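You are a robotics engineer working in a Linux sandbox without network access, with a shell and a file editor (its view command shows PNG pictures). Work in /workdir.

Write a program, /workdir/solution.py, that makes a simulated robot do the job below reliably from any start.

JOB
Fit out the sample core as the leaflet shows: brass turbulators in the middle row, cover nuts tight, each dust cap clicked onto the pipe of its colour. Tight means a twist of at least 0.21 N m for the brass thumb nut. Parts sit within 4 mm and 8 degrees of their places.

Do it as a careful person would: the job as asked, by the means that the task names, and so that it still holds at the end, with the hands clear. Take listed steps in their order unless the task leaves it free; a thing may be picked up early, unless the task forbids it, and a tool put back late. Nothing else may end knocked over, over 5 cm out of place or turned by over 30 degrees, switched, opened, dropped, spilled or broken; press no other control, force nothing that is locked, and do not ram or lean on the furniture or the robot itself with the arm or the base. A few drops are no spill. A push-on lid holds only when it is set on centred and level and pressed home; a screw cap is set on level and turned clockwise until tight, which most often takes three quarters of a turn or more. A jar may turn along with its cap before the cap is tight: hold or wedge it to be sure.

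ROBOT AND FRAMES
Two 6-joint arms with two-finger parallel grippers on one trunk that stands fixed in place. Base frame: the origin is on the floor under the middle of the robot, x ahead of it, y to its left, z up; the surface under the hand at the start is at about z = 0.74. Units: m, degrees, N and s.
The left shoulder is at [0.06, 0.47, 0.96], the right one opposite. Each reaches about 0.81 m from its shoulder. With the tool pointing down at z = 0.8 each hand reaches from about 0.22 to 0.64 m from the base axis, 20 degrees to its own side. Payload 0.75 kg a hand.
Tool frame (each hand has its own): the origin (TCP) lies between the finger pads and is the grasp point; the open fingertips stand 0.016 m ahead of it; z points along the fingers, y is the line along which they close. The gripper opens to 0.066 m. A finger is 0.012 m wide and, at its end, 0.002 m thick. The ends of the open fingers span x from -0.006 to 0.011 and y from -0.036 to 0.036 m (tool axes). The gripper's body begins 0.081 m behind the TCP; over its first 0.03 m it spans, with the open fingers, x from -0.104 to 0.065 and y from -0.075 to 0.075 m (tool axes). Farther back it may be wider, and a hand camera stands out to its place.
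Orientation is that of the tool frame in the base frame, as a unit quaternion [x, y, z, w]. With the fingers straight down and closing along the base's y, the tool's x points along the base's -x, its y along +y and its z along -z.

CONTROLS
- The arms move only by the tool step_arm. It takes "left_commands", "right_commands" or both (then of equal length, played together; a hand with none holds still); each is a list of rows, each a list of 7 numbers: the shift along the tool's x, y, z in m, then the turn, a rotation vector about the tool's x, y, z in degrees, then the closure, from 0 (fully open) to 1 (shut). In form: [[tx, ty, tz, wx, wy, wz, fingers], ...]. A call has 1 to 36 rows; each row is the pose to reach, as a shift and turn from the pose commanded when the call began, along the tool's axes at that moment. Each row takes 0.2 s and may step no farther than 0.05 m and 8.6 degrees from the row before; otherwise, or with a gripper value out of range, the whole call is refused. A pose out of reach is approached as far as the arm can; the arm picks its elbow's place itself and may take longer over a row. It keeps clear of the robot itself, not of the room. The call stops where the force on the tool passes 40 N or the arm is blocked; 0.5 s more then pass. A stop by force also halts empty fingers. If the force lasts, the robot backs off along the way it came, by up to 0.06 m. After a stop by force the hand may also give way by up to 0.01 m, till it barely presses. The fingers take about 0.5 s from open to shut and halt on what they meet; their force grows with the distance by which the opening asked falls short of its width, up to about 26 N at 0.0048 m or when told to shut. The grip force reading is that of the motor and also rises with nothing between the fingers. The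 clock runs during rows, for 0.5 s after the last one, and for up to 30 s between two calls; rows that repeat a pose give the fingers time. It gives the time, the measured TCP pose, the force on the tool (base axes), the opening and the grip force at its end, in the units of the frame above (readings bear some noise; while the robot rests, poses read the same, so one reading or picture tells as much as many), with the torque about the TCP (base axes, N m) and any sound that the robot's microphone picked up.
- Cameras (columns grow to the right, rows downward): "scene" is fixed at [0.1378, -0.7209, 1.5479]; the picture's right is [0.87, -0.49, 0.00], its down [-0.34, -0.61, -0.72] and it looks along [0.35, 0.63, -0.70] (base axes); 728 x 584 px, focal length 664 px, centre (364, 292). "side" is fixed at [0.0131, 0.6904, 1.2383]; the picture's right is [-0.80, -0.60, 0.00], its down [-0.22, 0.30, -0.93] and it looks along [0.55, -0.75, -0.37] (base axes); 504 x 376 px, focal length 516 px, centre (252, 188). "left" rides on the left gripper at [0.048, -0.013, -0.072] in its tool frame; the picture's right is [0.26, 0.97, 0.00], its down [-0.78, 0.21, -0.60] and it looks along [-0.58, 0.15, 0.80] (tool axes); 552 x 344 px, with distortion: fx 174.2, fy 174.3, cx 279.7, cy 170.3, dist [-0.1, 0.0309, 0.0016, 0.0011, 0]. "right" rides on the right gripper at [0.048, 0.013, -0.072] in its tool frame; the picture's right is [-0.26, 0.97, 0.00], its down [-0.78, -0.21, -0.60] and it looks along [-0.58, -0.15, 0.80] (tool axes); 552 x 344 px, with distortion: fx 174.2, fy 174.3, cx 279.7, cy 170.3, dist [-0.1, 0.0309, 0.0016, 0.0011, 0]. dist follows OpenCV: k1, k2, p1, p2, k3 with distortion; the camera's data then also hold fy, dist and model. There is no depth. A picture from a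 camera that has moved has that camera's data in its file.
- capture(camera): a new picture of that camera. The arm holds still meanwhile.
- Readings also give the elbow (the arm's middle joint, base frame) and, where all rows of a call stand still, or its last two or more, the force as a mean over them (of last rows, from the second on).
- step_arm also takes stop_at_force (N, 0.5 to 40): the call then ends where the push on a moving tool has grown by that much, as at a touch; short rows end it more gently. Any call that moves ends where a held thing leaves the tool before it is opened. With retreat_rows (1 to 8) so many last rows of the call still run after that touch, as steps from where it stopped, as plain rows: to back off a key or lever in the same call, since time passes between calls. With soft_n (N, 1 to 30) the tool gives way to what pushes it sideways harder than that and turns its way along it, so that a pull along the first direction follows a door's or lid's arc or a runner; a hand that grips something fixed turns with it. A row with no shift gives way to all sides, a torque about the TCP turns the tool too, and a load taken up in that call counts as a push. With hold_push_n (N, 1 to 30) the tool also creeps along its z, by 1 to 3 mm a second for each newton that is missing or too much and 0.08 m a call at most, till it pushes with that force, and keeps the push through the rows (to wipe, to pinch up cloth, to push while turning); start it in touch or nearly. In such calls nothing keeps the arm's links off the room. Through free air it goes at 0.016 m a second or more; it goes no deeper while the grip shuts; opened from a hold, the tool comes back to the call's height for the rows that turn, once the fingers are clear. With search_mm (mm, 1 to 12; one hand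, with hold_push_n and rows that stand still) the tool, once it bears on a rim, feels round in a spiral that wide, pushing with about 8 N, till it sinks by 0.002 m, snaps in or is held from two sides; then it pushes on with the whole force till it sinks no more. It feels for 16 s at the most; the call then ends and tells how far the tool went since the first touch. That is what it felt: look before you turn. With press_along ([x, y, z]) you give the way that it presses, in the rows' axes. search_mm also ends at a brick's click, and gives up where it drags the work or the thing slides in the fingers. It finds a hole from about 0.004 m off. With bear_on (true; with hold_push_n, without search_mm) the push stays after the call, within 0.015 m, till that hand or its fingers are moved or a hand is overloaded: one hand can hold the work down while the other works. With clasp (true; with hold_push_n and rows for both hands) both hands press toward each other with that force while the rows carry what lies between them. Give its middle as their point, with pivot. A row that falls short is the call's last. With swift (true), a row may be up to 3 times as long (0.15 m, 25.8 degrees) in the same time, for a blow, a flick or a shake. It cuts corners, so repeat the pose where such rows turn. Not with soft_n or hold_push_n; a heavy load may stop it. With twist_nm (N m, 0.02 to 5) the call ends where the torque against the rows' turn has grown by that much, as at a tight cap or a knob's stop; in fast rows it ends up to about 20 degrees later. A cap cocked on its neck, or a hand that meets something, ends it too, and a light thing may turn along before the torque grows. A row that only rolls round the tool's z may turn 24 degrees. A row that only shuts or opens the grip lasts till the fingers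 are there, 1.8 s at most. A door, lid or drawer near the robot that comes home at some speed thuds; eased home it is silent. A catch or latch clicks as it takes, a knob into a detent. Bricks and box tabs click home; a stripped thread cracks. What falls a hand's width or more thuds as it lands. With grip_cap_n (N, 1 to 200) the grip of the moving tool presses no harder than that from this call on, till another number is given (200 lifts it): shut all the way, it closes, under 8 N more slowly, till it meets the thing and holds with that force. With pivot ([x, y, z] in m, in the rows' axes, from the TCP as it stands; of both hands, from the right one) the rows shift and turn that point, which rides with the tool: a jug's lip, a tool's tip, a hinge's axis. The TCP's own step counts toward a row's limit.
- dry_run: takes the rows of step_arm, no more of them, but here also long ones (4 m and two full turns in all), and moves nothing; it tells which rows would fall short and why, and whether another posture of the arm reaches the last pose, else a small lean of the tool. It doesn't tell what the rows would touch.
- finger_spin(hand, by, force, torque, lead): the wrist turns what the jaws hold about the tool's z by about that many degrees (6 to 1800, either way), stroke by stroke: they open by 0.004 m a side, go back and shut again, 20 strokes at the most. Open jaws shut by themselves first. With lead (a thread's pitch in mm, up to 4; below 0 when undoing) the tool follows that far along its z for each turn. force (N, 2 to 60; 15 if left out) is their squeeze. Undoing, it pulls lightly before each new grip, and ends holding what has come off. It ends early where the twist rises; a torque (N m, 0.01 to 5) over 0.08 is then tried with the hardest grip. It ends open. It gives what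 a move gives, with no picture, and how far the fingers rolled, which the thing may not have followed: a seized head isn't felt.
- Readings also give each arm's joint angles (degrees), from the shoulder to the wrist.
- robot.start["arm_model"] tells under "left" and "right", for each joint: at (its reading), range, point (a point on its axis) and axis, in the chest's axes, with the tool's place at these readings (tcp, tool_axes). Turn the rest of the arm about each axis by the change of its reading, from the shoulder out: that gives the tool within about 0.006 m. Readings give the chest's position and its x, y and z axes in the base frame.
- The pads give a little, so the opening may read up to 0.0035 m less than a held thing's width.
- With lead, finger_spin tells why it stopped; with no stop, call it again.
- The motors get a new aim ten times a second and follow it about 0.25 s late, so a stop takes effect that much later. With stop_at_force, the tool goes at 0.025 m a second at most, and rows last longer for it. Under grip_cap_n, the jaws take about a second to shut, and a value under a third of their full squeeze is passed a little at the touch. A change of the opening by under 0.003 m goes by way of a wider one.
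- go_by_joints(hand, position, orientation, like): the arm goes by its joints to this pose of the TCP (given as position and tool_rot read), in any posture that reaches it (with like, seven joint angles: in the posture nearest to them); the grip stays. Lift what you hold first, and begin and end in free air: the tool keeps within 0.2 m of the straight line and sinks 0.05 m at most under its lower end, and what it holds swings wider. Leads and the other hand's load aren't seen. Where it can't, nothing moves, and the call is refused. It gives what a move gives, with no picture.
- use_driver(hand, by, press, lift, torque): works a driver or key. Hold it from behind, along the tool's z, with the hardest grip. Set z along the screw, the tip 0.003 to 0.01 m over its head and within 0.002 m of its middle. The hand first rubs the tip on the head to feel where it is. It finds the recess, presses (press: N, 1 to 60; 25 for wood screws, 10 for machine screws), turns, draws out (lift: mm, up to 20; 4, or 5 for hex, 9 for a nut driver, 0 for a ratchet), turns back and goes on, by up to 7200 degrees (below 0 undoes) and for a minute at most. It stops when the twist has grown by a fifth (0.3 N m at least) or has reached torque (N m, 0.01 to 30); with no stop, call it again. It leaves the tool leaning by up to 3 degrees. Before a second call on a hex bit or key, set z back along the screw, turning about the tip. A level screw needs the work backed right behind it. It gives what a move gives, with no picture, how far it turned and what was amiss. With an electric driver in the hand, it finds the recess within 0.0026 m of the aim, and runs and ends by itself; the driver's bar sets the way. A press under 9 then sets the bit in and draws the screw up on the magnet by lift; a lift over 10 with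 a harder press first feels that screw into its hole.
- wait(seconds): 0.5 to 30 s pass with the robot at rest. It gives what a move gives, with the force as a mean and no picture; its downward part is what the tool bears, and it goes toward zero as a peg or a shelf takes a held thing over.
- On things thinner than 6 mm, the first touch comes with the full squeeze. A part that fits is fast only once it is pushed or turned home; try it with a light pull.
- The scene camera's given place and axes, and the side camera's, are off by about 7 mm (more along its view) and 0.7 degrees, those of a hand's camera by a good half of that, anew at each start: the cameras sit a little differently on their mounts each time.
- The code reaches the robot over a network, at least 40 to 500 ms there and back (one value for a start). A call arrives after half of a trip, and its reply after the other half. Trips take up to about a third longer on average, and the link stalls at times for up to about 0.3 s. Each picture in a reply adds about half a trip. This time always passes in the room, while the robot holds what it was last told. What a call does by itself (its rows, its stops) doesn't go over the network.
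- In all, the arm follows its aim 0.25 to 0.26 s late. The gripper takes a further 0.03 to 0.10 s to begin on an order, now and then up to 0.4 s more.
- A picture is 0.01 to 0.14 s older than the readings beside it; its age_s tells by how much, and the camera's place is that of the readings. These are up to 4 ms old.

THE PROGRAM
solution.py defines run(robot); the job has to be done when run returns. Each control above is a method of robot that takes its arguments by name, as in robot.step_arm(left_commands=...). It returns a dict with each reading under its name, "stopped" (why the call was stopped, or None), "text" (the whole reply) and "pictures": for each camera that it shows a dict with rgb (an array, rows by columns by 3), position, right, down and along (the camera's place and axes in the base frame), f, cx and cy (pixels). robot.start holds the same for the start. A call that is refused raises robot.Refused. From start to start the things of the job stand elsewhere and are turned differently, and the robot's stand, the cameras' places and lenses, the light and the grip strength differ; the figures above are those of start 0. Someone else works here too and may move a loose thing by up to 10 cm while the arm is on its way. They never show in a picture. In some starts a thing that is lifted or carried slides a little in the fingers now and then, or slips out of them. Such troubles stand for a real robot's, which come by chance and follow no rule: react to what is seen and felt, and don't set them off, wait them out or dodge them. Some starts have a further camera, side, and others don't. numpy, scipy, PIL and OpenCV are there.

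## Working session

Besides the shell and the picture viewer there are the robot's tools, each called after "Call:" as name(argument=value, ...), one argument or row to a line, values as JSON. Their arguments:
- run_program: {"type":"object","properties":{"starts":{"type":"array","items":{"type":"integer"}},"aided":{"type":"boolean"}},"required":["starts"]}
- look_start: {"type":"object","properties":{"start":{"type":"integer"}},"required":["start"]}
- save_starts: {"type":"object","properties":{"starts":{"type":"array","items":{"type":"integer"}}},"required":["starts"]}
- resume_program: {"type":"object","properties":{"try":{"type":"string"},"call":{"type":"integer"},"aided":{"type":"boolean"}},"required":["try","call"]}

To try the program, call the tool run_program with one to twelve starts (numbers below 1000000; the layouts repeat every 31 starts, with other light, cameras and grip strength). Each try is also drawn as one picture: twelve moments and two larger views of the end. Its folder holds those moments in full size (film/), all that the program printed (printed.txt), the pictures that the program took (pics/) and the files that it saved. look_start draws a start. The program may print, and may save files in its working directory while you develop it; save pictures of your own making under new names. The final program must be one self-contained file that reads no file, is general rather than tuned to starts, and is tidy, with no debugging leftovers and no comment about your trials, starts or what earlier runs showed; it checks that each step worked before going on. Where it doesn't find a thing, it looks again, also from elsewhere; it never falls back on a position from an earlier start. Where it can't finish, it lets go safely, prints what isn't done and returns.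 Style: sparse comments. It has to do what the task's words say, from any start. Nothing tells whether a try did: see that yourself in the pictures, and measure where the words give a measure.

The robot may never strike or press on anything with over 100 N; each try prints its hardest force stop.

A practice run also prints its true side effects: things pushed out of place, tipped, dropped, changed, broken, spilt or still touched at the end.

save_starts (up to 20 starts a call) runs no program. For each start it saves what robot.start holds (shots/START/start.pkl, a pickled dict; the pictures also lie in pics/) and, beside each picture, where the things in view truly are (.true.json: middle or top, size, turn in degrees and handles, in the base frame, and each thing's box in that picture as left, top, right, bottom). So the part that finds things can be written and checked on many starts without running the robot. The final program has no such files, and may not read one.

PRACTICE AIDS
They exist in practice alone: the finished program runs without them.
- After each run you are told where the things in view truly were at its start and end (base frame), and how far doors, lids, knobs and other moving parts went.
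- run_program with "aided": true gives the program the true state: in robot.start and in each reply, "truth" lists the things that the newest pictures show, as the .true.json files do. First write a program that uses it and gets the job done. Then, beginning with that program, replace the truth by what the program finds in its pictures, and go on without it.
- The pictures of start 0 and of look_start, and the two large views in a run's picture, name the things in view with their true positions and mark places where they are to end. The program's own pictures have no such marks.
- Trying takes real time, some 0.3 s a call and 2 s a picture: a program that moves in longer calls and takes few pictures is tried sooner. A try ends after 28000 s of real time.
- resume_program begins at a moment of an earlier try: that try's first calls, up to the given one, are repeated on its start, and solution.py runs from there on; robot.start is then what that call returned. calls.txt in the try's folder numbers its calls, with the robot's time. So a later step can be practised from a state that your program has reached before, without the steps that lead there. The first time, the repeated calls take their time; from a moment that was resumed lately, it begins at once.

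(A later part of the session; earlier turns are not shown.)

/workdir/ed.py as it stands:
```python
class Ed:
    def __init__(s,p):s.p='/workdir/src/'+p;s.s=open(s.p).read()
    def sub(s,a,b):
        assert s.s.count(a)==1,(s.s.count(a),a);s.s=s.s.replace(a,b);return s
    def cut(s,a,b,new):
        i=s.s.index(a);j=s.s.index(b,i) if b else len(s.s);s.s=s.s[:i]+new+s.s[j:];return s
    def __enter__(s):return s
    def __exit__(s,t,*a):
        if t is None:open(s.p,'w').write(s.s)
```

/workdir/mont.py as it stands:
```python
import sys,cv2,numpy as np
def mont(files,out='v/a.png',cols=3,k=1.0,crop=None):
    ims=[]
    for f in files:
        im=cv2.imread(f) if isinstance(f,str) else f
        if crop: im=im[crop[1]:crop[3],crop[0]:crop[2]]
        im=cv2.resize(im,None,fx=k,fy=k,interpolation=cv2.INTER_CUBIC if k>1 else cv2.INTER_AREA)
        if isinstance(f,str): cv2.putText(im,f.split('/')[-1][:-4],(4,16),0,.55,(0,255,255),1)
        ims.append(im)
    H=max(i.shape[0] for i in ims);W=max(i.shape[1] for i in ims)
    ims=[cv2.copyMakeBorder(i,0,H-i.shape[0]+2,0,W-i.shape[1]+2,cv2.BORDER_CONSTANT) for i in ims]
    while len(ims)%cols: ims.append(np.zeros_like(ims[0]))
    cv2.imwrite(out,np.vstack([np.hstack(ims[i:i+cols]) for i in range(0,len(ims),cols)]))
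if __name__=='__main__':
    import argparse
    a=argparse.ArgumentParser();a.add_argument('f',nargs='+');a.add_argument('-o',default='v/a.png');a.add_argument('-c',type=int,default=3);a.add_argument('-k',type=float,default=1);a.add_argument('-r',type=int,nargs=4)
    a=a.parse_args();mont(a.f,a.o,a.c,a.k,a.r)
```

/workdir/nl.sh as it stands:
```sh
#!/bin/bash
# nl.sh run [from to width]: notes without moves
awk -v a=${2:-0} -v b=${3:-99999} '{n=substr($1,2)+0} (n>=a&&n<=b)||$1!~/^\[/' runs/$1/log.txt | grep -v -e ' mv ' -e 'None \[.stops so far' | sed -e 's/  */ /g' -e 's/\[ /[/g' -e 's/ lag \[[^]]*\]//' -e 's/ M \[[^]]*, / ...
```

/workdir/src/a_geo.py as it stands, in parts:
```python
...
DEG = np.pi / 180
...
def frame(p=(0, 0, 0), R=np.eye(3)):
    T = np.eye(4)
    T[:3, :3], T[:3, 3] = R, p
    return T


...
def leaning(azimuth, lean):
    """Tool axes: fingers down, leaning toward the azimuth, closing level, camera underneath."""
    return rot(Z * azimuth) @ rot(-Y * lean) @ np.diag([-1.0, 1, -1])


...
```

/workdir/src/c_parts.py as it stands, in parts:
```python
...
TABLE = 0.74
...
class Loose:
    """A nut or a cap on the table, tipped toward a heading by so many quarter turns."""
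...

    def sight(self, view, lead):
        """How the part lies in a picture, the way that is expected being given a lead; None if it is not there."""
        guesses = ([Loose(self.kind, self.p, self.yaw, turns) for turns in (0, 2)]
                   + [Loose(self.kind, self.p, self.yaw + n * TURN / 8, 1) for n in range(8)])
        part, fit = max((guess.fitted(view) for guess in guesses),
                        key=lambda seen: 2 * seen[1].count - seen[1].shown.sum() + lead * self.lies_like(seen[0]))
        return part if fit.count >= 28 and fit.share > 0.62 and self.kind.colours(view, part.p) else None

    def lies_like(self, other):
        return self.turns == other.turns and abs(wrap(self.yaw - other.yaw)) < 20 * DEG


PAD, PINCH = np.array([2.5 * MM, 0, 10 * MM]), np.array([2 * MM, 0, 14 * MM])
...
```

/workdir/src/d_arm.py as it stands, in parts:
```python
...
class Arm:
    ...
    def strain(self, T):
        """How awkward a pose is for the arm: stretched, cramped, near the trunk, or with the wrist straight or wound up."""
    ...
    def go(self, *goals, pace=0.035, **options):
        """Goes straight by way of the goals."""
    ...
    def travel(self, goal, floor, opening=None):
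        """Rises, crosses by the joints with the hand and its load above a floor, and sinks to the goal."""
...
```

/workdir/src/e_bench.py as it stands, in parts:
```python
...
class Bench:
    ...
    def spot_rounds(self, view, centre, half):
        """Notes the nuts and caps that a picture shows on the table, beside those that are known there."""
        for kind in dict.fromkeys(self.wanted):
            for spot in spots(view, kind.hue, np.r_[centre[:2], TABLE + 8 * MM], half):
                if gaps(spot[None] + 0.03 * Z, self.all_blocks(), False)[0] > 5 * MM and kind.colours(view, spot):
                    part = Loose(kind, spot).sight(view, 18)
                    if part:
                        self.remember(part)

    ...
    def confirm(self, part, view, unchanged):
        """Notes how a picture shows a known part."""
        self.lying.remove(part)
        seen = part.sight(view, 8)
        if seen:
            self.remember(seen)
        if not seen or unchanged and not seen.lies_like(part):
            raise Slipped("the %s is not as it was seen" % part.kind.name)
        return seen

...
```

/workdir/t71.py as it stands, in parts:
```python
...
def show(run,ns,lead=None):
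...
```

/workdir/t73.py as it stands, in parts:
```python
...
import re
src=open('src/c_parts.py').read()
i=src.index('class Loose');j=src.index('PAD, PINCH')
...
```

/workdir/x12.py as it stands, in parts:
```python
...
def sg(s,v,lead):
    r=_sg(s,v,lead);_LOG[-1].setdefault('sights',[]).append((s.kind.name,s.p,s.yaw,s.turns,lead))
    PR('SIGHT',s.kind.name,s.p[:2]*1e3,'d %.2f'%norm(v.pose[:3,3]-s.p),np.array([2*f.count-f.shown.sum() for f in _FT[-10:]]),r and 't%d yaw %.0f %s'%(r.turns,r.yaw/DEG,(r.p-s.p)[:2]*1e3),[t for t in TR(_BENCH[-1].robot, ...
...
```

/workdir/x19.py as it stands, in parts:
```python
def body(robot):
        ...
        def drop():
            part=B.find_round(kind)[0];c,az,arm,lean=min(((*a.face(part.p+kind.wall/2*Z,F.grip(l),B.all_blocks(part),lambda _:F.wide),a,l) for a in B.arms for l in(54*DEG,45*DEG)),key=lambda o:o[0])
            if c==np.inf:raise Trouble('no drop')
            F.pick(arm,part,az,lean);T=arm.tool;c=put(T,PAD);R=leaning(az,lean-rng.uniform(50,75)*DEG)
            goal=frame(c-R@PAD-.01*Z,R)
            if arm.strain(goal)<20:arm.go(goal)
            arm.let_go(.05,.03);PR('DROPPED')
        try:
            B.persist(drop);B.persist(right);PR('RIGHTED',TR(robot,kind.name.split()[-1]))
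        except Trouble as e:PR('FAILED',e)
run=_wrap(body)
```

```bash
cd /workdir; for s in 0 1; do echo == $s; ./nl.sh 037_start$s 55 400 170 | grep -v "None \[\]" | head -60; done
```

```text
== 0
[55] SIGHT thumb nut [375.65 -35.93] d 0.30 [57 41 23 33 32 21 11 26 31 2] t0 yaw 0 [-0.49 -1.83] [([377, -40, 747], -120.0, 0)]
[55] SIGHT red cap [319.65 -39.93] d 0.29 [47 31 5 19 19 3 -5 7 37 7] t0 yaw -0 [0.21 -1.21] [([322, -43, 748], -20.0, 0)]
[60] SIGHT blue cap [430.37 100.06] d 0.27 [47 31 3 -15 -8 3 23 -5 -8 -7] t0 yaw 0 [-2.29 -0.82] []
[63] SIGHT thumb nut [284.94 -314.93] d 0.26 [51 41 9 3 4 9 18 7 1 0] t0 yaw 0 [-2.88 -1.49] [([282, -318, 747], -72.0, 0)]
[63] PICK red cap right [319.86 -41.14 748.5 ] t0 yaw -0 lean 54 az 59
[65] SIGHT red cap [319.86 -41.14] d 0.11 [47 23 -33 -13 -39 -3 -7 1 -1 -11] t0 yaw -0 [0.9 -0.02] [([322, -43, 748], -20.0, 0)]
[74] DROPPED
[76] SIGHT red cap [357.65 28.07] d 0.33 [47 63 11 25 25 -1 9 29 39 15] t0 yaw -0 [0.18 -1.65] [([361, 24, 748], -29.0, 180)]
[76] RIGHTED [([361, 24, 748], -29.0, 180)]
[76] PICK thumb nut right [375.16 -37.76 749.75] t0 yaw 0 lean 54 az 39
[78] SIGHT thumb nut [375.16 -37.76] d 0.11 [46 -33 -42 -15 -24 -26 -39 -15 -38 -23] t0 yaw -0 [-0.3 -1.08] [([377, -40, 747], -120.0, 0)]
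[86] TROUBLE Trouble('a joint would pass its limit')
[92] SIGHT thumb nut [375.65 -35.93] d 0.30 [63 39 25 36 26 23 7 30 30 6] t0 yaw 0 [-1.19 -1.17] [([376, -41, 747], -121.0, 0)]
[92] PICK thumb nut right [282.05 -316.42 749.75] t0 yaw 0 lean 45 az 120
[94] SIGHT thumb nut [282.05 -316.42] d 0.12 [67 -2 -36 -23 -25 -2 -24 -52 -31 -5] t0 yaw 0 [0.12 -0.2 ] [([282, -318, 747], -72.0, 0)]
[105] DROPPED
[115] SIGHT thumb nut [320.94 -368.93] d 0.27 [31 39 21 7 -1 25 24 20 21 20] t0 yaw -0 [2.61 -1.28] [([323, -373, 747], 152.0, 180)]
[115] RIGHTED [([376, -41, 747], -121.0, 0), ([323, -373, 747], 152.0, 180)]
[115] PICK blue cap right [428.08 99.24 748.5 ] t0 yaw 0 lean 45 az 37
[117] SIGHT blue cap [428.08 99.24] d 0.12 [47 31 -29 -19 -31 -13 9 7 -5 -15] t0 yaw 0 [0.83 0.17] []
[127] DROPPED
[134] SIGHT blue cap [446.37 130.06] d 0.28 [27 41 7 5 -1 7 29 17 -13 3] t0 yaw 0 [-2.89 -1.8 ] []
[134] RIGHTED [([361, 24, 748], -29.0, 180)]
[134] PICK thumb nut right [374.46 -37.1 749.75] t0 yaw 0 lean 54 az 39
[137] SIGHT thumb nut [374.46 -37.1 ] d 0.11 [44 -23 -21 -13 -25 -38 -38 -19 -40 -29] t0 yaw 0 [-0.13 -1.91] [([376, -41, 747], -121.0, 0)]
[145] DROPPED
[147] SIGHT thumb nut [375.65 -35.93] d 0.30 [57 41 24 30 34 25 9 27 26 8] t0 yaw -0 [-0.34 -2.23] [([377, -41, 747], -121.0, 0)]
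[147] RIGHTED [([377, -41, 747], -121.0, 0), ([323, -373, 747], 152.0, 180)]
== 1
[55] SIGHT thumb nut [435.99 87.86] d 0.31 [55 37 23 25 26 23 15 27 17 14] t0 yaw 0 [-0.51 -2.95] [([435, 80, 747], -119.0, 0)]
[55] SIGHT thumb nut [475.99 29.86] d 0.29 [65 39 27 24 27 19 23 29 23 25] t0 yaw -0 [-1.43 -0.96] [([474, 23, 747], -140.0, 0)]
[55] SIGHT red cap [387.99 -4.14] d 0.25 [47 31 -1 3 1 -5 -1 7 17 -7] t0 yaw 0 [0.28 -0.76] [([388, -9, 748], -151.0, 0)]
[55] SIGHT blue cap [481.99 153.86] d 0.36 [47 31 17 33 35 35 29 47 47 33] t0 yaw -0 [-1.5 -3.93] []
[55] PICK red cap right [388.26 -4.9 748.5 ] t0 yaw 0 lean 54 az 35
[57] SIGHT red cap [388.26 -4.9 ] d 0.10 [39 17 -39 -27 -41 -19 1 3 -17 -17] t0 yaw -0 [0.19 0.61] [([388, -9, 748], -151.0, 0)]
[67] DROPPED
[69] SIGHT red cap [341.99 -12.14] d 0.24 [47 63 -11 -15 -1 -9 -17 -15 -1 -11] t0 yaw -0 [-0.89 -1.26] [([341, -17, 748], -12.0, 180)]
[69] RIGHTED [([341, -17, 748], -12.0, 180)]
[69] PICK thumb nut left [435.47 84.91 749.75] t0 yaw 0 lean 54 az -61
[72] SIGHT thumb nut [435.47 84.91] d 0.11 [49 -14 -28 -29 -45 -43 -40 -29 -22 -27] t0 yaw 0 [-0.8 0.19] [([435, 80, 747], -119.0, 0)]
[80] TROUBLE Trouble('a joint would pass its limit')
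[87] SIGHT thumb nut [431.99 81.86] d 0.30 [37 29 19 16 20 15 7 4 5 3] t0 yaw -0 [3.13 1.95] [([436, 79, 747], -118.0, 0)]
[87] PICK thumb nut right [474.56 28.9 749.75] t0 yaw -0 lean 45 az 25
[89] SIGHT thumb nut [474.56 28.9 ] d 0.11 [67 -6 -3 -29 -31 -48 -9 -27 -44 -27] t0 yaw -0 [-0.89 -0.51] [([474, 23, 747], -140.0, 0)]
[99] DROPPED
[101] SIGHT thumb nut [475.99 27.86] d 0.29 [61 43 27 34 27 23 23 27 22 7] t0 yaw 0 [-1.3 -0.9] [([474, 22, 747], -140.0, 0)]
[101] RIGHTED [([436, 79, 747], -118.0, 0), ([474, 22, 747], -140.0, 0)]
[101] PICK blue cap left [480.49 149.93 748.5 ] t0 yaw -0 lean 54 az -22
[104] SIGHT blue cap [480.49 149.93] d 0.11 [41 31 -13 -23 -11 -15 3 -11 -9 -41] t0 yaw 0 [-1.39 -3.82] []
[111] TROUBLE Trouble('a joint would pass its limit')
[123] SIGHT blue cap [484.56 147.85] d 0.28 [47 31 23 9 9 9 35 3 17 21] t0 yaw 0 [-2.1 -0.1] []
[123] PICK blue cap left [482.46 147.75 748.5 ] t0 yaw 0 lean 54 az -22
[125] SIGHT blue cap [482.46 147.75] d 0.11 [43 29 -13 -39 -3 -23 5 -7 -13 -35] t0 yaw -0 [-1.95 -1.67] []
[133] TROUBLE Trouble('a joint would pass its limit')
[145] SIGHT blue cap [484.56 145.85] d 0.28 [47 29 19 -3 9 23 31 11 7 17] t0 yaw -0 [-2.73 1.33] []
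[145] PICK blue cap left [481.82 147.18 748.5 ] t0 yaw -0 lean 54 az -22
[147] SIGHT blue cap [481.82 147.18] d 0.11 [47 31 -13 -37 -9 -25 5 -11 -17 -17] t0 yaw -0 [-1.99 -1.07] []
[153] TROUBLE Trouble('a joint would pass its limit')
[157] FAILED a joint would pass its limit
[165] SIGHT blue cap [484.56 145.85] d 0.28 [47 31 17 -7 17 9 35 11 9 19] t0 yaw 0 [-2.53 0.14] []
[165] PICK thumb nut left [435.12 83.81 749.75] t0 yaw -0 lean 54 az -61
[167] SIGHT thumb nut [435.12 83.81] d 0.11 [52 -16 -25 -24 -37 -43 -40 -27 -49 -19] t0 yaw -0 [-0.25 1.15] [([436, 79, 747], -118.0, 0)]
[174] TROUBLE Trouble('a joint would pass its limit')
[181] SIGHT thumb nut [431.99 79.86] d 0.30 [36 32 22 16 15 14 6 4 11 5] t0 yaw -0 [1.86 2.73] [([435, 79, 747], -119.0, 0)]
[181] PICK thumb nut right [474.69 26.96 749.75] t0 yaw 0 lean 45 az 25
[183] SIGHT thumb nut [474.69 26.96] d 0.11 [64 -16 -5 -33 -24 -42 -28 -31 -28 -28] t0 yaw -0 [-1.14 -0.57] [([474, 22, 747], -140.0, 0)]
[191] DROPPED
[193] SIGHT thumb nut [475.99 27.86] d 0.29 [59 39 27 32 29 21 25 27 23 20] t0 yaw 0 [-0.68 -1.38] [([474, 21, 747], -140.0, 0)]
[193] RIGHTED [([435, 79, 747], -119.0, 0), ([474, 21, 747], -140.0, 0)]
```

```bash
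cd /workdir; python - <<'E'
from ed import Ed
with Ed('c_parts.py') as e:
    e.sub('''    def sight(self, view, lead):
        """How the part lies in a picture, the way that is expected being given a lead; None if it is not there."""''','''    def sight(self, view, lead):
        """How the part lies in a picture, each way being given a lead for its likelihood; None if it is not there."""''')
    e.sub("+ lead * self.lies_like(seen[0]))","+ lead(seen[0]))")
with Ed('e_bench.py') as e:
    e.sub("Loose(kind, spot).sight(view, 18)","Loose(kind, spot).sight(view, lambda way: (18, 0, 14)[way.turns])")
    e.sub("part.sight(view, 8)","part.sight(view, lambda way: 8 * way.lies_like(part))")
s=open('x12.py').read().replace("(s.kind.name,s.p,s.yaw,s.turns,lead)","(s.kind.name,s.p,s.yaw,s.turns)");open('x12.py','w').write(s)
s=open('x19.py').read().replace("if arm.strain(goal)<20:arm.go(goal)","""try:
                if arm.strain(goal)<20:arm.go(goal)
            except Trouble:
                R=leaning(az,lean-50*DEG)
                with contextlib.suppress(Trouble):arm.travel(frame(c-R@PAD-.01*Z,R),TABLE)""")
open('x19.py','w').write(s)
E
./mk.sh x12.py x19.py; cat t71.py
```

```text
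from dev import *
KINDS={k.name:k for k in(THUMB_NUT,RED_CAP,BLUE_CAP)}
def show(run,ns,lead=None):
    L,V=runviews(run);ims=[]
    for v in V:
        if v.n not in ns:continue
        if 'held' in v.log and v.log.get('name') in KINDS:
            T=inv(v.mount)@v.log['held'];ims.append(zoom(v,(v.pose@T)[:3,3],50,3.6,items=[(KINDS[v.log['name']].model,T)]))
        for name,p,yaw,turns,ld in v.log.get('sights',[])[:1]:
            P=Loose(KINDS[name],p,yaw,turns);G=[Loose(P.kind,p,yaw,t) for t in(0,2)]+[Loose(P.kind,p,yaw+n*TURN/8,1) for n in range(8)]
            part,fit=max((g.fitted(v) for g in G),key=lambda s:2*s[1].count-s[1].shown.sum())
            h=50 if norm(v.pose[:3,3]-p)<.2 else 25;ims.append(zoom(v,p,h,180/h,items=[(P.kind.model,fit.T)]))
    return ims
if __name__=='__main__':
    mont(show('035_start1',(60,70,79,82,84,91,101,141,150))+show('035_start2',(65,74,84,87,137,142)),cols=5)
```

Call:
run_program(
  starts=[0,1],
  aided=true,
)

```text
start 0: the program ran to its end; ended at 505 s after 284 calls; force stops 0; side effects: none; picture: runs/038_start0/film.png
truly, at the start (base frame, m): steel turbulator middle [0.429, 0.25, 0.786], turned -86.0 degrees; steel turbulator middle [0.447, 0.172, 0.786], turned -77.0 degrees; steel turbulator middle [0.473, 0.261, 0.786], turned -68.0 degrees; steel turbulator middle [0.483, 0.222, 0.786], turned -86.0 degrees; steel turbulator middle [0.527, 0.232, 0.786], turned -77.0 degrees; steel turbulator middle [0.537, 0.194, 0.786], turned -68.0 degrees; steel turbulator middle [0.563, 0.282, 0.786], turned -86.0 degrees; steel turbulator middle [0.572, 0.243, 0.786], turned -77.0 degrees; brass turbulator middle [0.438, 0.211, 0.786], turned -68.0 degrees; brass turbulator middle [0.492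, 0.183, 0.786], turned -86.0 degrees; brass turbulator middle [0.518, 0.271, 0.786], turned -77.0 degrees; header gasket middle [0.502, -0.328, 0.757], turned -75.0 degrees; header cover middle [0.675, -0.349, 0.765], turned -96.0 degrees; brass thumb nut middle [0.377, -0.04, 0.747], turned -120.0 degrees; brass thumb nut middle [0.282, -0.318, 0.747], turned -72.0 degrees; red dust cap middle [0.322, -0.043, 0.748], turned -20.0 degrees
truly, at the end (base frame, m): steel turbulator middle [0.429, 0.25, 0.786], turned -86.0 degrees; steel turbulator middle [0.447, 0.172, 0.786], turned -77.0 degrees; steel turbulator middle [0.473, 0.261, 0.786], turned -68.0 degrees; steel turbulator middle [0.483, 0.222, 0.786], turned -86.0 degrees; steel turbulator middle [0.527, 0.232, 0.786], turned -77.0 degrees; steel turbulator middle [0.537, 0.194, 0.786], turned -68.0 degrees; steel turbulator middle [0.563, 0.282, 0.786], turned -86.0 degrees; steel turbulator middle [0.572, 0.243, 0.786], turned -77.0 degrees; brass turbulator middle [0.438, 0.211, 0.786], turned -68.0 degrees; brass turbulator middle [0.492, 0.183, 0.786], turned -86.0 degrees; brass turbulator middle [0.518, 0.271, 0.786], turned -77.0 degrees; header gasket middle [0.502, -0.328, 0.757], turned -75.0 degrees; header cover middle [0.675, -0.349, 0.765], turned -96.0 degrees; brass thumb nut middle [0.369, -0.049, 0.747], turned -121.0 degrees; brass thumb nut middle [0.312, -0.367, 0.747], turned 135.0 degrees; red dust cap middle [0.332, 0.039, 0.748], turned -12.0 degrees
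Trying again: the blue cap is not as it was seen
Trying again: the blue cap is not as it was seen
Trying again: the blue cap is not as it was seen
Trying again: the blue cap is not as it was seen
Trying again: the blue cap is not as it was seen
Trying again: the blue cap is not as it was seen
Trying again: the blue cap is not as it was seen
Trying again: no plan
Trying again: no plan

start 1: the program ran to its end; ended at 292 s after 162 calls; force stops 0; side effects: none; picture: runs/038_start1/film.png
truly, at the start (base frame, m): steel turbulator middle [0.524, 0.37, 0.786], turned -126.0 degrees; steel turbulator middle [0.488, 0.299, 0.786], turned -117.0 degrees; steel turbulator middle [0.565, 0.349, 0.786], turned -108.0 degrees; steel turbulator middle [0.547, 0.314, 0.786], turned -126.0 degrees; steel turbulator middle [0.588, 0.293, 0.786], turned -117.0 degrees; steel turbulator middle [0.569, 0.257, 0.786], turned -108.0 degrees; steel turbulator middle [0.647, 0.307, 0.786], turned -126.0 degrees; steel turbulator middle [0.629, 0.272, 0.786], turned -117.0 degrees; brass turbulator middle [0.506, 0.335, 0.786], turned -108.0 degrees; brass turbulator middle [0.528, 0.278, 0.786], turned -126.0 degrees; brass turbulator middle [0.606, 0.328, 0.786], turned -117.0 degrees; header gasket middle [0.491, -0.239, 0.757], turned -97.0 degrees; header cover middle [0.691, -0.302, 0.765], turned -101.0 degrees; brass thumb nut middle [0.435, 0.08, 0.747], turned -119.0 degrees; brass thumb nut middle [0.474, 0.023, 0.747], turned -140.0 degrees; red dust cap middle [0.388, -0.009, 0.748], turned -151.0 degrees
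truly, at the end (base frame, m): steel turbulator middle [0.524, 0.37, 0.786], turned -126.0 degrees; steel turbulator middle [0.488, 0.299, 0.786], turned -117.0 degrees; steel turbulator middle [0.565, 0.349, 0.786], turned -108.0 degrees; steel turbulator middle [0.547, 0.314, 0.786], turned -126.0 degrees; steel turbulator middle [0.588, 0.293, 0.786], turned -117.0 degrees; steel turbulator middle [0.569, 0.257, 0.786], turned -108.0 degrees; steel turbulator middle [0.647, 0.307, 0.786], turned -126.0 degrees; steel turbulator middle [0.629, 0.272, 0.786], turned -117.0 degrees; brass turbulator middle [0.506, 0.335, 0.786], turned -108.0 degrees; brass turbulator middle [0.528, 0.278, 0.786], turned -126.0 degrees; brass turbulator middle [0.606, 0.328, 0.786], turned -117.0 degrees; header gasket middle [0.491, -0.239, 0.757], turned -97.0 degrees; header cover middle [0.691, -0.302, 0.765], turned -101.0 degrees; brass thumb nut middle [0.43, 0.092, 0.747], turned -117.0 degrees; brass thumb nut middle [0.481, 0.018, 0.747], turned -140.0 degrees; red dust cap middle [0.329, -0.024, 0.748], turned 20.0 degrees
```

```bash
cd /workdir; for s in 0 1; do echo == $s; ./nl.sh 038_start$s 63 400 170 | grep -v "None \[\]" | head -70; done
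```

```text
== 0
[63] SIGHT thumb nut [284.83 -314.89] d 0.26 [49 45 11 7 11 15 19 13 1 9] t0 yaw -0 [-3.05 -1.56] [([282, -318, 747], -72.0, 0)]
[63] PICK red cap right [319.63 -40.88 748.5 ] t0 yaw 0 lean 54 az 59
[65] SIGHT red cap [319.63 -40.88] d 0.11 [47 31 -35 -13 -41 -3 1 11 1 -15] t0 yaw -0 [0.9 -0.03] [([322, -43, 748], -20.0, 0)]
[74] DROPPED
[76] SIGHT red cap [349.48 8.16] d 0.32 [47 63 9 25 27 -5 11 29 37 11] t2 yaw 0 [-0.47 -1.01] [([352, 4, 748], -42.0, 180)]
[78] SIGHT red cap [349.01 7.16] d 0.15 [47 63 -27 -21 -11 -22 -25 1 -11 -22] t2 yaw 0 [0.17 -1.32] [([352, 4, 748], -42.0, 180)]
[78] COST 12.2
[78] PICK red cap left [349.17 5.83 748.5 ] t2 yaw 0 lean -36 az 40
[81] SIGHT red cap [349.17 5.83] d 0.14 [31 37 -21 -21 -22 -25 -25 -27 -18 -23] t2 yaw 0 [1.4 -1.45] [([352, 4, 748], -42.0, 180)]
[88] PUT [330. 40. 751.2] t1 yaw -70 lean 54 az 290
[90] HOVER [328.11 46.23 759.3 ] [-0.2 0.44 -0.07 0.16 1.22 -0.02] [(13, 0.33), (21, 0.51)]
[98] truth [([333, 38, 752], -161.0, 90)]
[100] SIGHT red cap [330. 40.] d 0.15 [9 -5 45 41 -7 -9 45 -17 -11 -33] t1 yaw -70 [0.25 0.14] [([333, 38, 752], -161.0, 90)]
[100] COST 1.7
[100] PICK red cap right [330.25 40.14 751.2 ] t1 yaw -70 lean -36 az -70
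[103] SIGHT red cap [330.25 40.14] d 0.14 [-7 -21 47 47 -11 42 47 47 -11 44] t1 yaw -70 [0.19 -0.08] [([333, 38, 752], -161.0, 90)]
[109] PUT [330. 40. 748.5] t0 yaw 90 lean 54 az 90
[112] HOVER [329.33 31.09 756.07] [-0.03 0.13 -0.39 0.02 -1.19 -0. ] [(25, 0.96), (26, 0.96)]
[120] truth [([332, 39, 748], -12.0, 0)]
[120] RIGHTED [([332, 39, 748], -12.0, 0)]
[120] PICK thumb nut right [374.93 -37.63 749.75] t0 yaw 0 lean 54 az 39
[123] SIGHT thumb nut [374.93 -37.63] d 0.11 [46 -33 -45 -23 -23 -29 -32 -17 -36 -23] t0 yaw 0 [0.18 -0.87] [([377, -40, 747], -120.0, 0)]
[132] DROPPED
[134] SIGHT thumb nut [367.48 -43.84] d 0.29 [55 38 24 32 33 21 18 14 20 -1] t0 yaw -0 [-0.63 -2.49] [([369, -49, 747], -121.0, 0)]
[134] RIGHTED [([369, -49, 747], -121.0, 0), ([282, -318, 747], -72.0, 0)]
[134] PICK blue cap right [428.1 99.18 748.5 ] t0 yaw 0 lean 45 az 37
[136] SIGHT blue cap [428.1 99.18] d 0.12 [47 31 -25 -13 -37 -11 5 11 -13 -17] t0 yaw 0 [0.43 0.25] []
[145] DROPPED
[152] SIGHT blue cap [444.13 130.16] d 0.28 [25 39 9 -5 3 7 19 3 3 -17] t2 yaw -0 [-2.09 -1.07] []
[154] TROUBLE Slipped('the blue cap is not as it was seen')
[164] SIGHT blue cap [444.13 130.16] d 0.28 [23 39 1 -9 -3 1 19 3 1 -5] t2 yaw -0 [-2.13 -0.89] []
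[166] TROUBLE Slipped('the blue cap is not as it was seen')
[176] SIGHT blue cap [444.13 130.16] d 0.28 [21 39 7 -1 -1 7 23 13 -5 -13] t2 yaw 0 [-2.23 -1.19] []
[178] TROUBLE Slipped('the blue cap is not as it was seen')
[188] SIGHT blue cap [444.13 130.16] d 0.28 [25 43 9 -5 3 3 19 15 3 3] t2 yaw -0 [-2.18 -1.15] []
[190] TROUBLE Slipped('the blue cap is not as it was seen')
[200] SIGHT blue cap [444.13 130.16] d 0.28 [21 39 5 -1 -3 3 17 7 5 -19] t2 yaw 0 [-2.58 -1.48] []
[202] TROUBLE Slipped('the blue cap is not as it was seen')
[212] SIGHT blue cap [444.13 130.16] d 0.28 [23 41 11 -3 1 1 21 1 1 3] t2 yaw 0 [-2.21 -0.99] []
[214] TROUBLE Slipped('the blue cap is not as it was seen')
[224] SIGHT blue cap [444.13 130.16] d 0.28 [23 41 5 -3 -5 3 19 13 -7 -15] t2 yaw -0 [-2.19 -1.06] []
[226] TROUBLE Slipped('the blue cap is not as it was seen')
[236] SIGHT blue cap [444.13 130.16] d 0.28 [21 39 5 -1 5 -3 17 7 3 -13] t2 yaw -0 [-2.05 -1.02] []
[238] TROUBLE Slipped('the blue cap is not as it was seen')
[240] FAILED the blue cap is not as it was seen
[248] SIGHT blue cap [444.13 130.16] d 0.28 [23 41 9 -3 -1 -1 21 5 1 -15] t2 yaw 0 [-2.52 -1.36] []
[248] PICK thumb nut right [281.78 -316.44 749.75] t0 yaw -0 lean 45 az 120
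[251] SIGHT thumb nut [281.78 -316.44] d 0.11 [66 -10 -38 -25 -25 -34 -24 -36 -31 -7] t0 yaw -0 [0.01 -0.16] [([282, -318, 747], -72.0, 0)]
[262] DROPPED
[272] SIGHT thumb nut [310.83 -362.89] d 0.27 [33 41 8 16 3 18 31 18 2 9] t2 yaw -0 [1.1 -1.56] [([312, -367, 747], 135.0, 180)]
[274] SIGHT thumb nut [311.93 -364.45] d 0.15 [5 53 -11 -14 -14 -9 -12 -19 -21 -15] t2 yaw -0 [0.08 -0.54] [([312, -367, 747], 135.0, 180)]
[274] COST inf
[274] TROUBLE Trouble('no plan')
[278] SIGHT thumb nut [312.01 -364.99] d 0.15 [7 55 -11 -14 -8 -10 -8 -9 -14 -23] t2 yaw -0 [-0.02 -0.1 ] [([312, -367, 747], 135.0, 180)]
[278] COST inf
[278] TROUBLE Trouble('no plan')
[282] SIGHT thumb nut [311.99 -365.08] d 0.15 [3 55 -20 -13 -8 0 -12 -8 -17 -12] t2 yaw -0 [-0.02 0.26] [([312, -367, 747], 135.0, 180)]
[282] COST inf
[282] TROUBLE Trouble('no plan')
[284] FAILED no plan
== 1
[66] DROPPED
[68] SIGHT red cap [337.81 2.2 ] d 0.25 [47 63 -9 -15 -7 -9 -13 -15 13 -7] t2 yaw 0 [0.64 -2.86] [([338, -4, 748], -37.0, 180)]
[70] SIGHT red cap [338.44 -0.67] d 0.14 [47 59 -23 -17 -21 -24 -27 -3 -21 -16] t2 yaw 0 [-0.4 0.4] [([338, -4, 748], -37.0, 180)]
[70] COST 12.2
[70] PICK red cap left [338.04 -0.27 748.5 ] t2 yaw 0 lean -36 az 60
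[73] SIGHT red cap [338.04 -0.27] d 0.14 [31 41 -25 -23 -20 -27 -19 -25 -20 -23] t2 yaw 0 [1.4 0.2] [([338, -4, 748], -37.0, 180)]
[80] PUT [330. -20. 751.2] t1 yaw -90 lean 54 az 270
[83] HOVER [329.71 -11.26 758.14] [1.38 -0.06 -0.01 -0.02 -0.46 -0. ] [(16, 0.41), (19, 0.47)]
[91] truth [([329, -24, 752], 179.0, 90)]
[93] SIGHT red cap [330. -20.] d 0.15 [29 15 35 -19 -9 -23 39 -7 5 37] t1 yaw -93 [-0.83 1.1 ] [([329, -24, 752], 179.0, 90)]
[93] COST 1.9
[93] PICK red cap right [329.17 -18.9 751.2 ] t1 yaw -93 lean -36 az -93
[96] SIGHT red cap [329.17 -18.9 ] d 0.13 [-9 -21 44 44 -7 42 44 44 -15 -18] t1 yaw -90 [0.42 -1.18] [([329, -24, 752], 179.0, 90)]
[102] PUT [330. -20. 748.5] t0 yaw 100 lean 54 az 100
[105] HOVER [330.51 -29.22 755.82] [-0.15 0. 0.07 0.03 0.42 -0. ] [(18, 0.72), (19, 0.76)]
[113] truth [([329, -24, 748], 20.0, 0)]
[113] RIGHTED [([329, -24, 748], 20.0, 0)]
[113] PICK thumb nut left [435.22 84.19 749.75] t0 yaw -0 lean 54 az -61
[116] SIGHT thumb nut [435.22 84.19] d 0.11 [46 -16 -29 -26 -45 -41 -45 -29 -53 -27] t0 yaw 0 [-0.79 0.91] [([435, 80, 747], -119.0, 0)]
[125] DROPPED
[128] SIGHT thumb nut [429.81 98.2 ] d 0.31 [53 29 24 22 23 5 4 6 14 11] t0 yaw -0 [-0.48 -1.4 ] [([430, 92, 747], -117.0, 0)]
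[128] RIGHTED [([430, 92, 747], -117.0, 0), ([474, 23, 747], -140.0, 0)]
[128] PICK blue cap left [480.29 149.19 748.5 ] t0 yaw 0 lean 54 az -22
[131] SIGHT blue cap [480.29 149.19] d 0.11 [45 15 -13 -17 -9 -21 -3 -11 -3 -37] t0 yaw 0 [-1.36 -2.84] []
[140] DROPPED
[148] SIGHT blue cap [466.41 156.19] d 0.27 [45 29 5 7 7 11 27 3 13 7] t0 yaw -0 [-1.43 -0.12] []
[148] RIGHTED [([329, -24, 748], 20.0, 0)]
[148] PICK thumb nut left [474.76 29.01 749.75] t0 yaw -0 lean 54 az -22
[150] SIGHT thumb nut [474.76 29.01] d 0.11 [46 -38 -15 -23 -39 -39 -25 -44 -27 -42] t0 yaw -0 [-1.32 -1.6 ] [([474, 23, 747], -140.0, 0)]
[159] DROPPED
[162] SIGHT thumb nut [483.81 24.2 ] d 0.29 [53 43 27 32 27 -3 26 26 23 3] t0 yaw -0 [-1.76 -0.83] [([481, 18, 747], -140.0, 0)]
[162] RIGHTED [([430, 92, 747], -117.0, 0), ([481, 18, 747], -140.0, 0)]
```

```bash
cd /workdir; ./nl.sh 038_start0 152 168 200 | head -20; cat dev.py | head -70; sed -i 's/name,p,yaw,turns,ld in/name,p,yaw,turns,*ld in/' t71.py; python - <<'E'
from t71 import *
mont(show('038_start0',(152,154,166,81,90,100,103,272,274)),cols=5)
E
```

```text
[152] SIGHT red cap [570.13 64.16] d 0.35 [9 -7 -7 -7 -5 5 11 -5 -9 -7] None []
[152] SIGHT blue cap [444.13 130.16] d 0.28 [25 39 9 -5 3 7 19 3 3 -17] t2 yaw -0 [-2.09 -1.07] []
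[154] SIGHT blue cap [442.05 129.09] d 0.15 [-15 -33 -25 -30 -21 -21 -28 -28 -37 -41] None []
[154] TROUBLE Slipped('the blue cap is not as it was seen')
[159] SIGHT thumb nut [577.48 128.16] d 0.49 [-40 -58 -28 -45 -21 -8 -54 -39 -24 -22] None []
[159] SIGHT blue cap [575.48 -201.84] d 0.36 [-33 -33 -25 -5 -9 -7 -5 -17 -7 -3] None []
[164] SIGHT red cap [570.13 64.16] d 0.35 [9 -29 -7 -3 -11 7 5 -5 -9 -9] None []
[164] SIGHT blue cap [444.13 130.16] d 0.28 [23 39 1 -9 -3 1 19 3 1 -5] t2 yaw -0 [-2.13 -0.89] []
[166] SIGHT blue cap [442. 129.27] d 0.15 [-17 -31 -28 -24 -25 -23 -28 -24 -39 -37] None []
[166] TROUBLE Slipped('the blue cap is not as it was seen')
import pickle,json,glob,os,sys,time
import numpy as np,cv2
from mont import mont
np.set_printoptions(precision=2,suppress=True,linewidth=220)
for _f in sorted(glob.glob('/workdir/src/[a-y]_*.py')): exec(compile(open(_f).read(),_f,'exec'))
def start(s): return pickle.load(open(f'/workdir/shots/{s}/start.pkl','rb'))
def truth(s):
    T={}
    for c in ('scene','side','left','right'):
        for t in json.load(open(f'/workdir/shots/{s}/pics/000_{c}.true.json'))['things']: T[(t['name'],tuple(t['centre']))]=t
    return list(T.values())
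def draw(view,items,k=2,gamma=.8,crop=None):
    im=(255*(view.rgb[...,::-1]/255.)**gamma).astype(np.uint8)
    im=cv2.resize(im,None,fx=k,fy=k,interpolation=cv2.INTER_CUBIC)
    for model,T in items:
        e=edges_of(model,T);t,a,st,sh=find_edges(view,T,e,1.5);uv=view.project(put(T,e.P));m=np.abs(np.sum((t-uv)*a,1))
        for u,s,h,d in zip(uv,st,sh,m):
            if np.abs(u).max()<2000: cv2.circle(im,tuple(int(x*16) for x in (u+.5)*k-.5),14,(0,255,0) if s>.25 and d<.9 else (0,0,255) if h else (255,128,0),-1,cv2.LINE_AA,4)
    return im if crop is None else im[int(crop[1]*k):int(crop[3]*k),int(crop[0]*k):int(crop[2]*k)]
def runviews(run):
    L=pickle.load(open(f'/workdir/runs/{run}/log.pkl','rb'))
    fs=[f for f in sorted(glob.glob(f'/workdir/runs/{run}/pics/*.png'),key=lambda f:int(os.path.basename(f).split('_')[0])) if not os.path.basename(f).startswith('000') and f.endswith(('left.png','right.png'))]
    V=[]
    for f,p in zip(fs[-len(L['pics']):],L['pics']):
        r=p['read'];v=View(dict(rgb=cv2.imread(f)[...,::-1],position=r[:3,3],right=r[:3,0],down=r[:3,1],along=r[:3,2],f=p['f'][0],fy=p['f'][1],cx=p['c'][0]+.5,cy=p['c'][1]+.5,dist=p['dist']))
        v.pose=p['pose'];v.file=f
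        for k in('n','side','q','tool','mount','opening','truth'): setattr(v,k,p[k])
        v.log=p
        for side in(-1,1):
            for hull in FINGER_HULLS: v.hide(put(inv(v.mount),filled(finger_points(v.opening,side,hull))))
        V.append(v)
    return L,V
def zoom(v,p,half=40,k=6,gamma=.8,items=()):
    u=v.project(put(inv(v.pose),p));h=np.broadcast_to(half,2);x=int(np.clip(u[0]-h[0],0,v.size[0]-2*h[0]));y=int(np.clip(u[1]-h[1],0,v.size[1]-2*h[1]))
    return draw(v,items,k,gamma,(x,y,x+2*h[0],y+2*h[1]))
def posed(run):
    L,V=runviews(run);s=start(int(run.split('start')[1])%31)
    for v in V:
        ch=Chain(s['arm_model'][v.side],np.round(s['chest position'],2));a=L['arms'][v.side]
        v.tool=ch.forward(v.q+a['offset'])[0];v.mount=a['mount'];v.pose=v.tool@v.mount
    return L,V
def measure(make,th,sig,items,reaches=(4,3,2,1.5,1.5),slack=(.3*MM,.06*DEG)):
    """items: (view, place of the model in the room); th shared"""
    th=np.array(th,float);th0=th.copy();n=len(th);T0=[inv(v.pose)@P for v,P in items];Ts=list(T0);sig=np.maximum(np.broadcast_to(sig,n),1e-8)
    for reach in reaches:
        H=np.diag(sig**-2.);g=-(th-th0)/sig**2;loc=[];al=[]
        for (v,_),T,P0 in zip(items,Ts,T0):
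            eye=inv(T)[:3,3];e=make(th)(eye).done();t,a,st,sh=find_edges(v,T,e,reach)
            f=lambda P,T:np.sum((v.project(put(T,P))-t)*a,1)
            r=f(e.P,T);Jt=[]
            for d in np.eye(n)*1e-7:
                P=make(th+d)(eye).done().P;Jt.append((f(P,T)-r)/1e-7 if len(P)==len(r) else r*0)
            Jt=np.column_stack(Jt);Jp=np.column_stack([(f(e.P,twist(d)@T)-r)/1e-6 for d in np.eye(6)*1e-6])
            w=st/(1+(r/(.4*reach))**2)**2/.4**2;W=sigmas(*slack)**-2
            A=Jp.T@(Jp*w[:,None])+np.diag(W);B=Jp.T@(Jt*w[:,None]);gp=-Jp.T@(w*r)-W*untwist(T@inv(P0));Ai=np.linalg.inv(A)
            H=H+Jt.T@(Jt*w[:,None])-B.T@Ai@B;g=g-Jt.T@(w*r)-B.T@Ai@gp;loc.append((Ai,B,gp));al+=list(np.abs(r[st>.25]))
        d=np.linalg.solve(H,g);th=th+d;Ts=[twist(Ai@(gp-B@d))@T for T,(Ai,B,gp) in zip(Ts,loc)]
    return th,Ts,(round(np.median(al),2),len(al)),np.sqrt(np.diag(np.linalg.inv(H)))
def plan(v,T,half,step=.25*MM,gamma=.8):
    li,seen,g=v.plan_view(inv(v.pose)@T,half,step)
    return np.ascontiguousarray((255*np.clip(li,0,1)**(gamma/2.2)).astype(np.uint8)[::-1,::-1,::-1])
```

View /workdir/v/a.png

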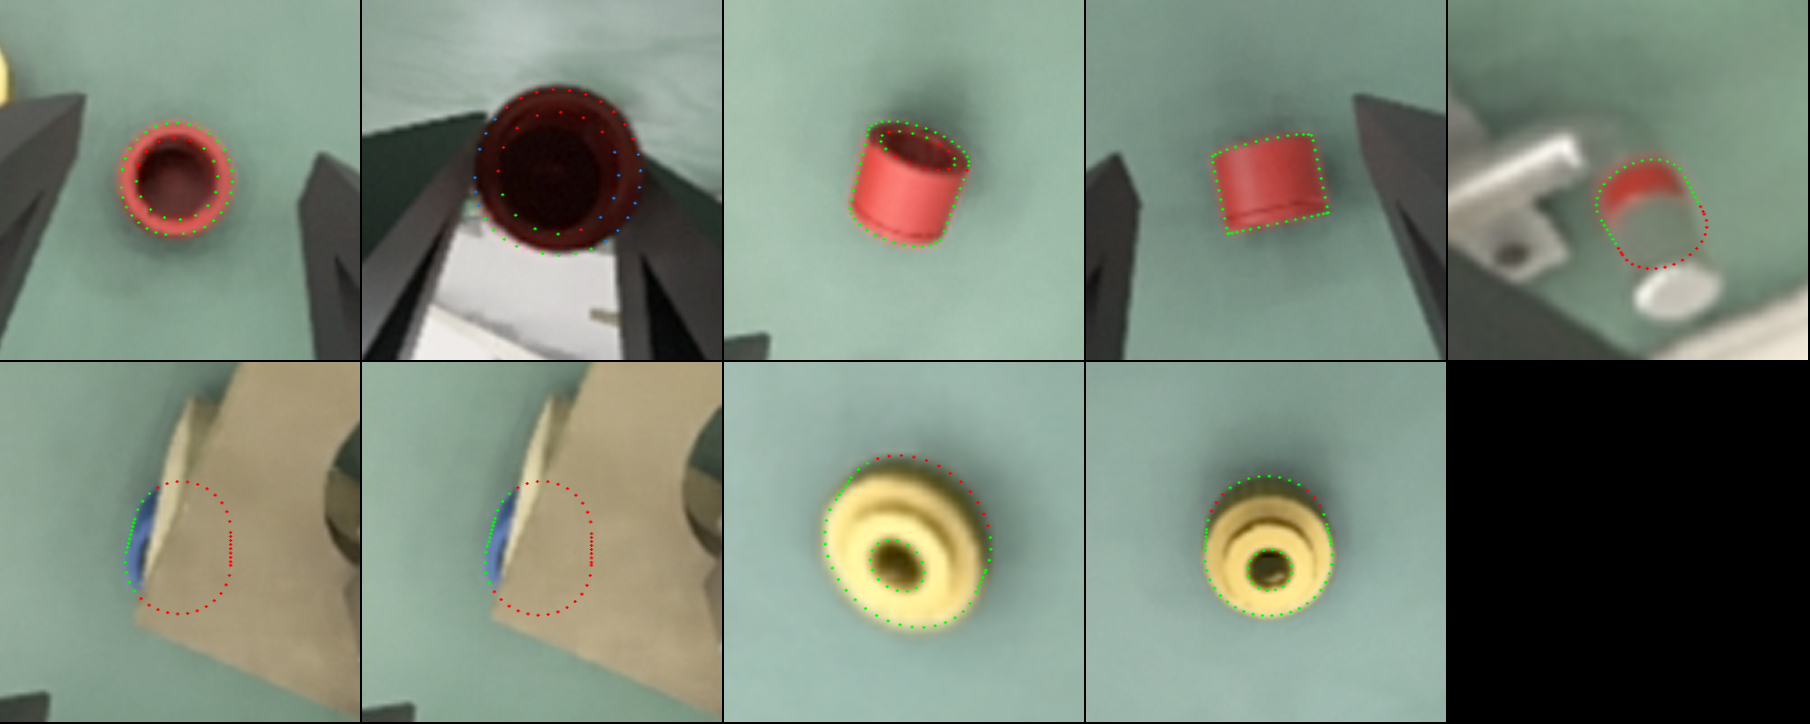

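```bash
cd /workdir; cat t69.py; cat mock.py; grep -n "gasket\|PLAN" runs/038_start0/log.txt | head -3
```

```text
from mock import *
def furnish(s):
    B=mock(s)
    for t in B.tr:
        k={'brass thumb nut':THUMB_NUT,'red dust cap':RED_CAP,'blue dust cap':BLUE_CAP}.get(t['name'])
        if k:B.lying.append(Loose(k,np.array(t['centre'])))
        if 'gasket' in t['name'] and 'rest' not in t['name']:B.standing.append(block(flat(t['centre'],t['yaw']*DEG),(.069,.057),-MM))
    top=B.core@frame((GASKET+COVER)*Z);B.standing+=[block(top,HALF_COVER,0),block(top,(0,0),NOZZLE,NOZZLE_RADIUS)]
    return B
if __name__=='__main__':
  rng=np.random.default_rng(1)
  for s in range(int(sys.argv[1]),31,2):
    B=furnish(s)
    for i in rng.permutation(len(B.lying)):
        old=B.lying[i];p=old.p+rng.normal(size=3)*.02;part=B.lying[i]=Loose(old.kind,p,rng.uniform(0,TURN),rng.choice([1,1,2]))
        F=Nut(B,THUMB_NUT,STUDS[0]) if old.kind is THUMB_NUT else Fitting(B,old.kind,PIPES[0]);F.depth=10.5*MM if old.kind is THUMB_NUT else 9*MM
        o='%d %s (%.0f %.0f) t%d room %.0f'%(s,old.kind.name[:3],*(p[:2]*1e3),part.turns,1e3*gaps(p[None],B.all_blocks(part),False)[0]);t0=time.time()
        for k in range(5):
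            pl=F.plan_move(part)
            if pl[0]==np.inf:o+=' FAIL';break
            B.lying[i]=part=pl[3][0];o+=' | %.1f %s %.0f>%.0f t%d'%(pl[0],pl[1].side[0],pl[2][2]/DEG,pl[3][2]/DEG,part.turns)
            if not part.turns:break
        B.lying[i]=old
        print(o,'%.1fs'%(time.time()-t0),flush=True)
from dev import *
CORES=pickle.load(open('/workdir/cores.pkl','rb'))
def mock(s):
    st=start(s);B=Bench.__new__(Bench);arms=[]
    for side in('left','right'):
        a=Arm.__new__(Arm);a.side=side;a.sign=1 if side=='left' else -1
        a.chain=Chain(st['arm_model'][side],np.round(st['chest position'],2));a.offset=np.zeros(6);a.weight=0
        c=hand_cloud(OPEN,a.sign)[0];a.hull=c[ConvexHull(c).vertices];a.load=np.zeros((0,3));arms.append(a)
    B.left,B.right=B.arms=arms;B.survey=Survey(arms);x,y,w=CORES[s];B.survey.core=flat([x,y,SHEET],w*DEG)
    B.lying=[];B.wanted=[THUMB_NUT,THUMB_NUT,RED_CAP,BLUE_CAP];B.standing=[];B.busy=None;B.floor=SHEET+STUD+.014
    tr=truth(s);tb=[t for t in tr if 'turb' in t['name']];P=np.array([t['centre'][:2] for t in tb])
    best=(9,)
    for yaw in np.arange(-50,51,.5)*DEG:
        S=put(flat(0,yaw),SLOTS)[:,:2]
        for k in range(12):
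            o=P[0]-S[k];d=np.linalg.norm(P[:,None]-(S+o),axis=2);e=d.min(1).mean()
            if e<best[0]:best=(e,yaw,o,d.argmin(1))
    B.rack=flat([*best[2],SHEET],best[1]);B.metals=[None]*12
    for t,k in zip(tb,best[3]):B.metals[k]=t['name'].split()[0]
    B.tr=tr
    return B
if __name__=='__main__':
    for s in range(31):
        B=mock(s);print(s,B.core[:2,3],B.rack[:2,3],'%.0f'%(yaw_of(B.rack)/DEG),''.join((m or '.')[0] for m in B.metals))
```

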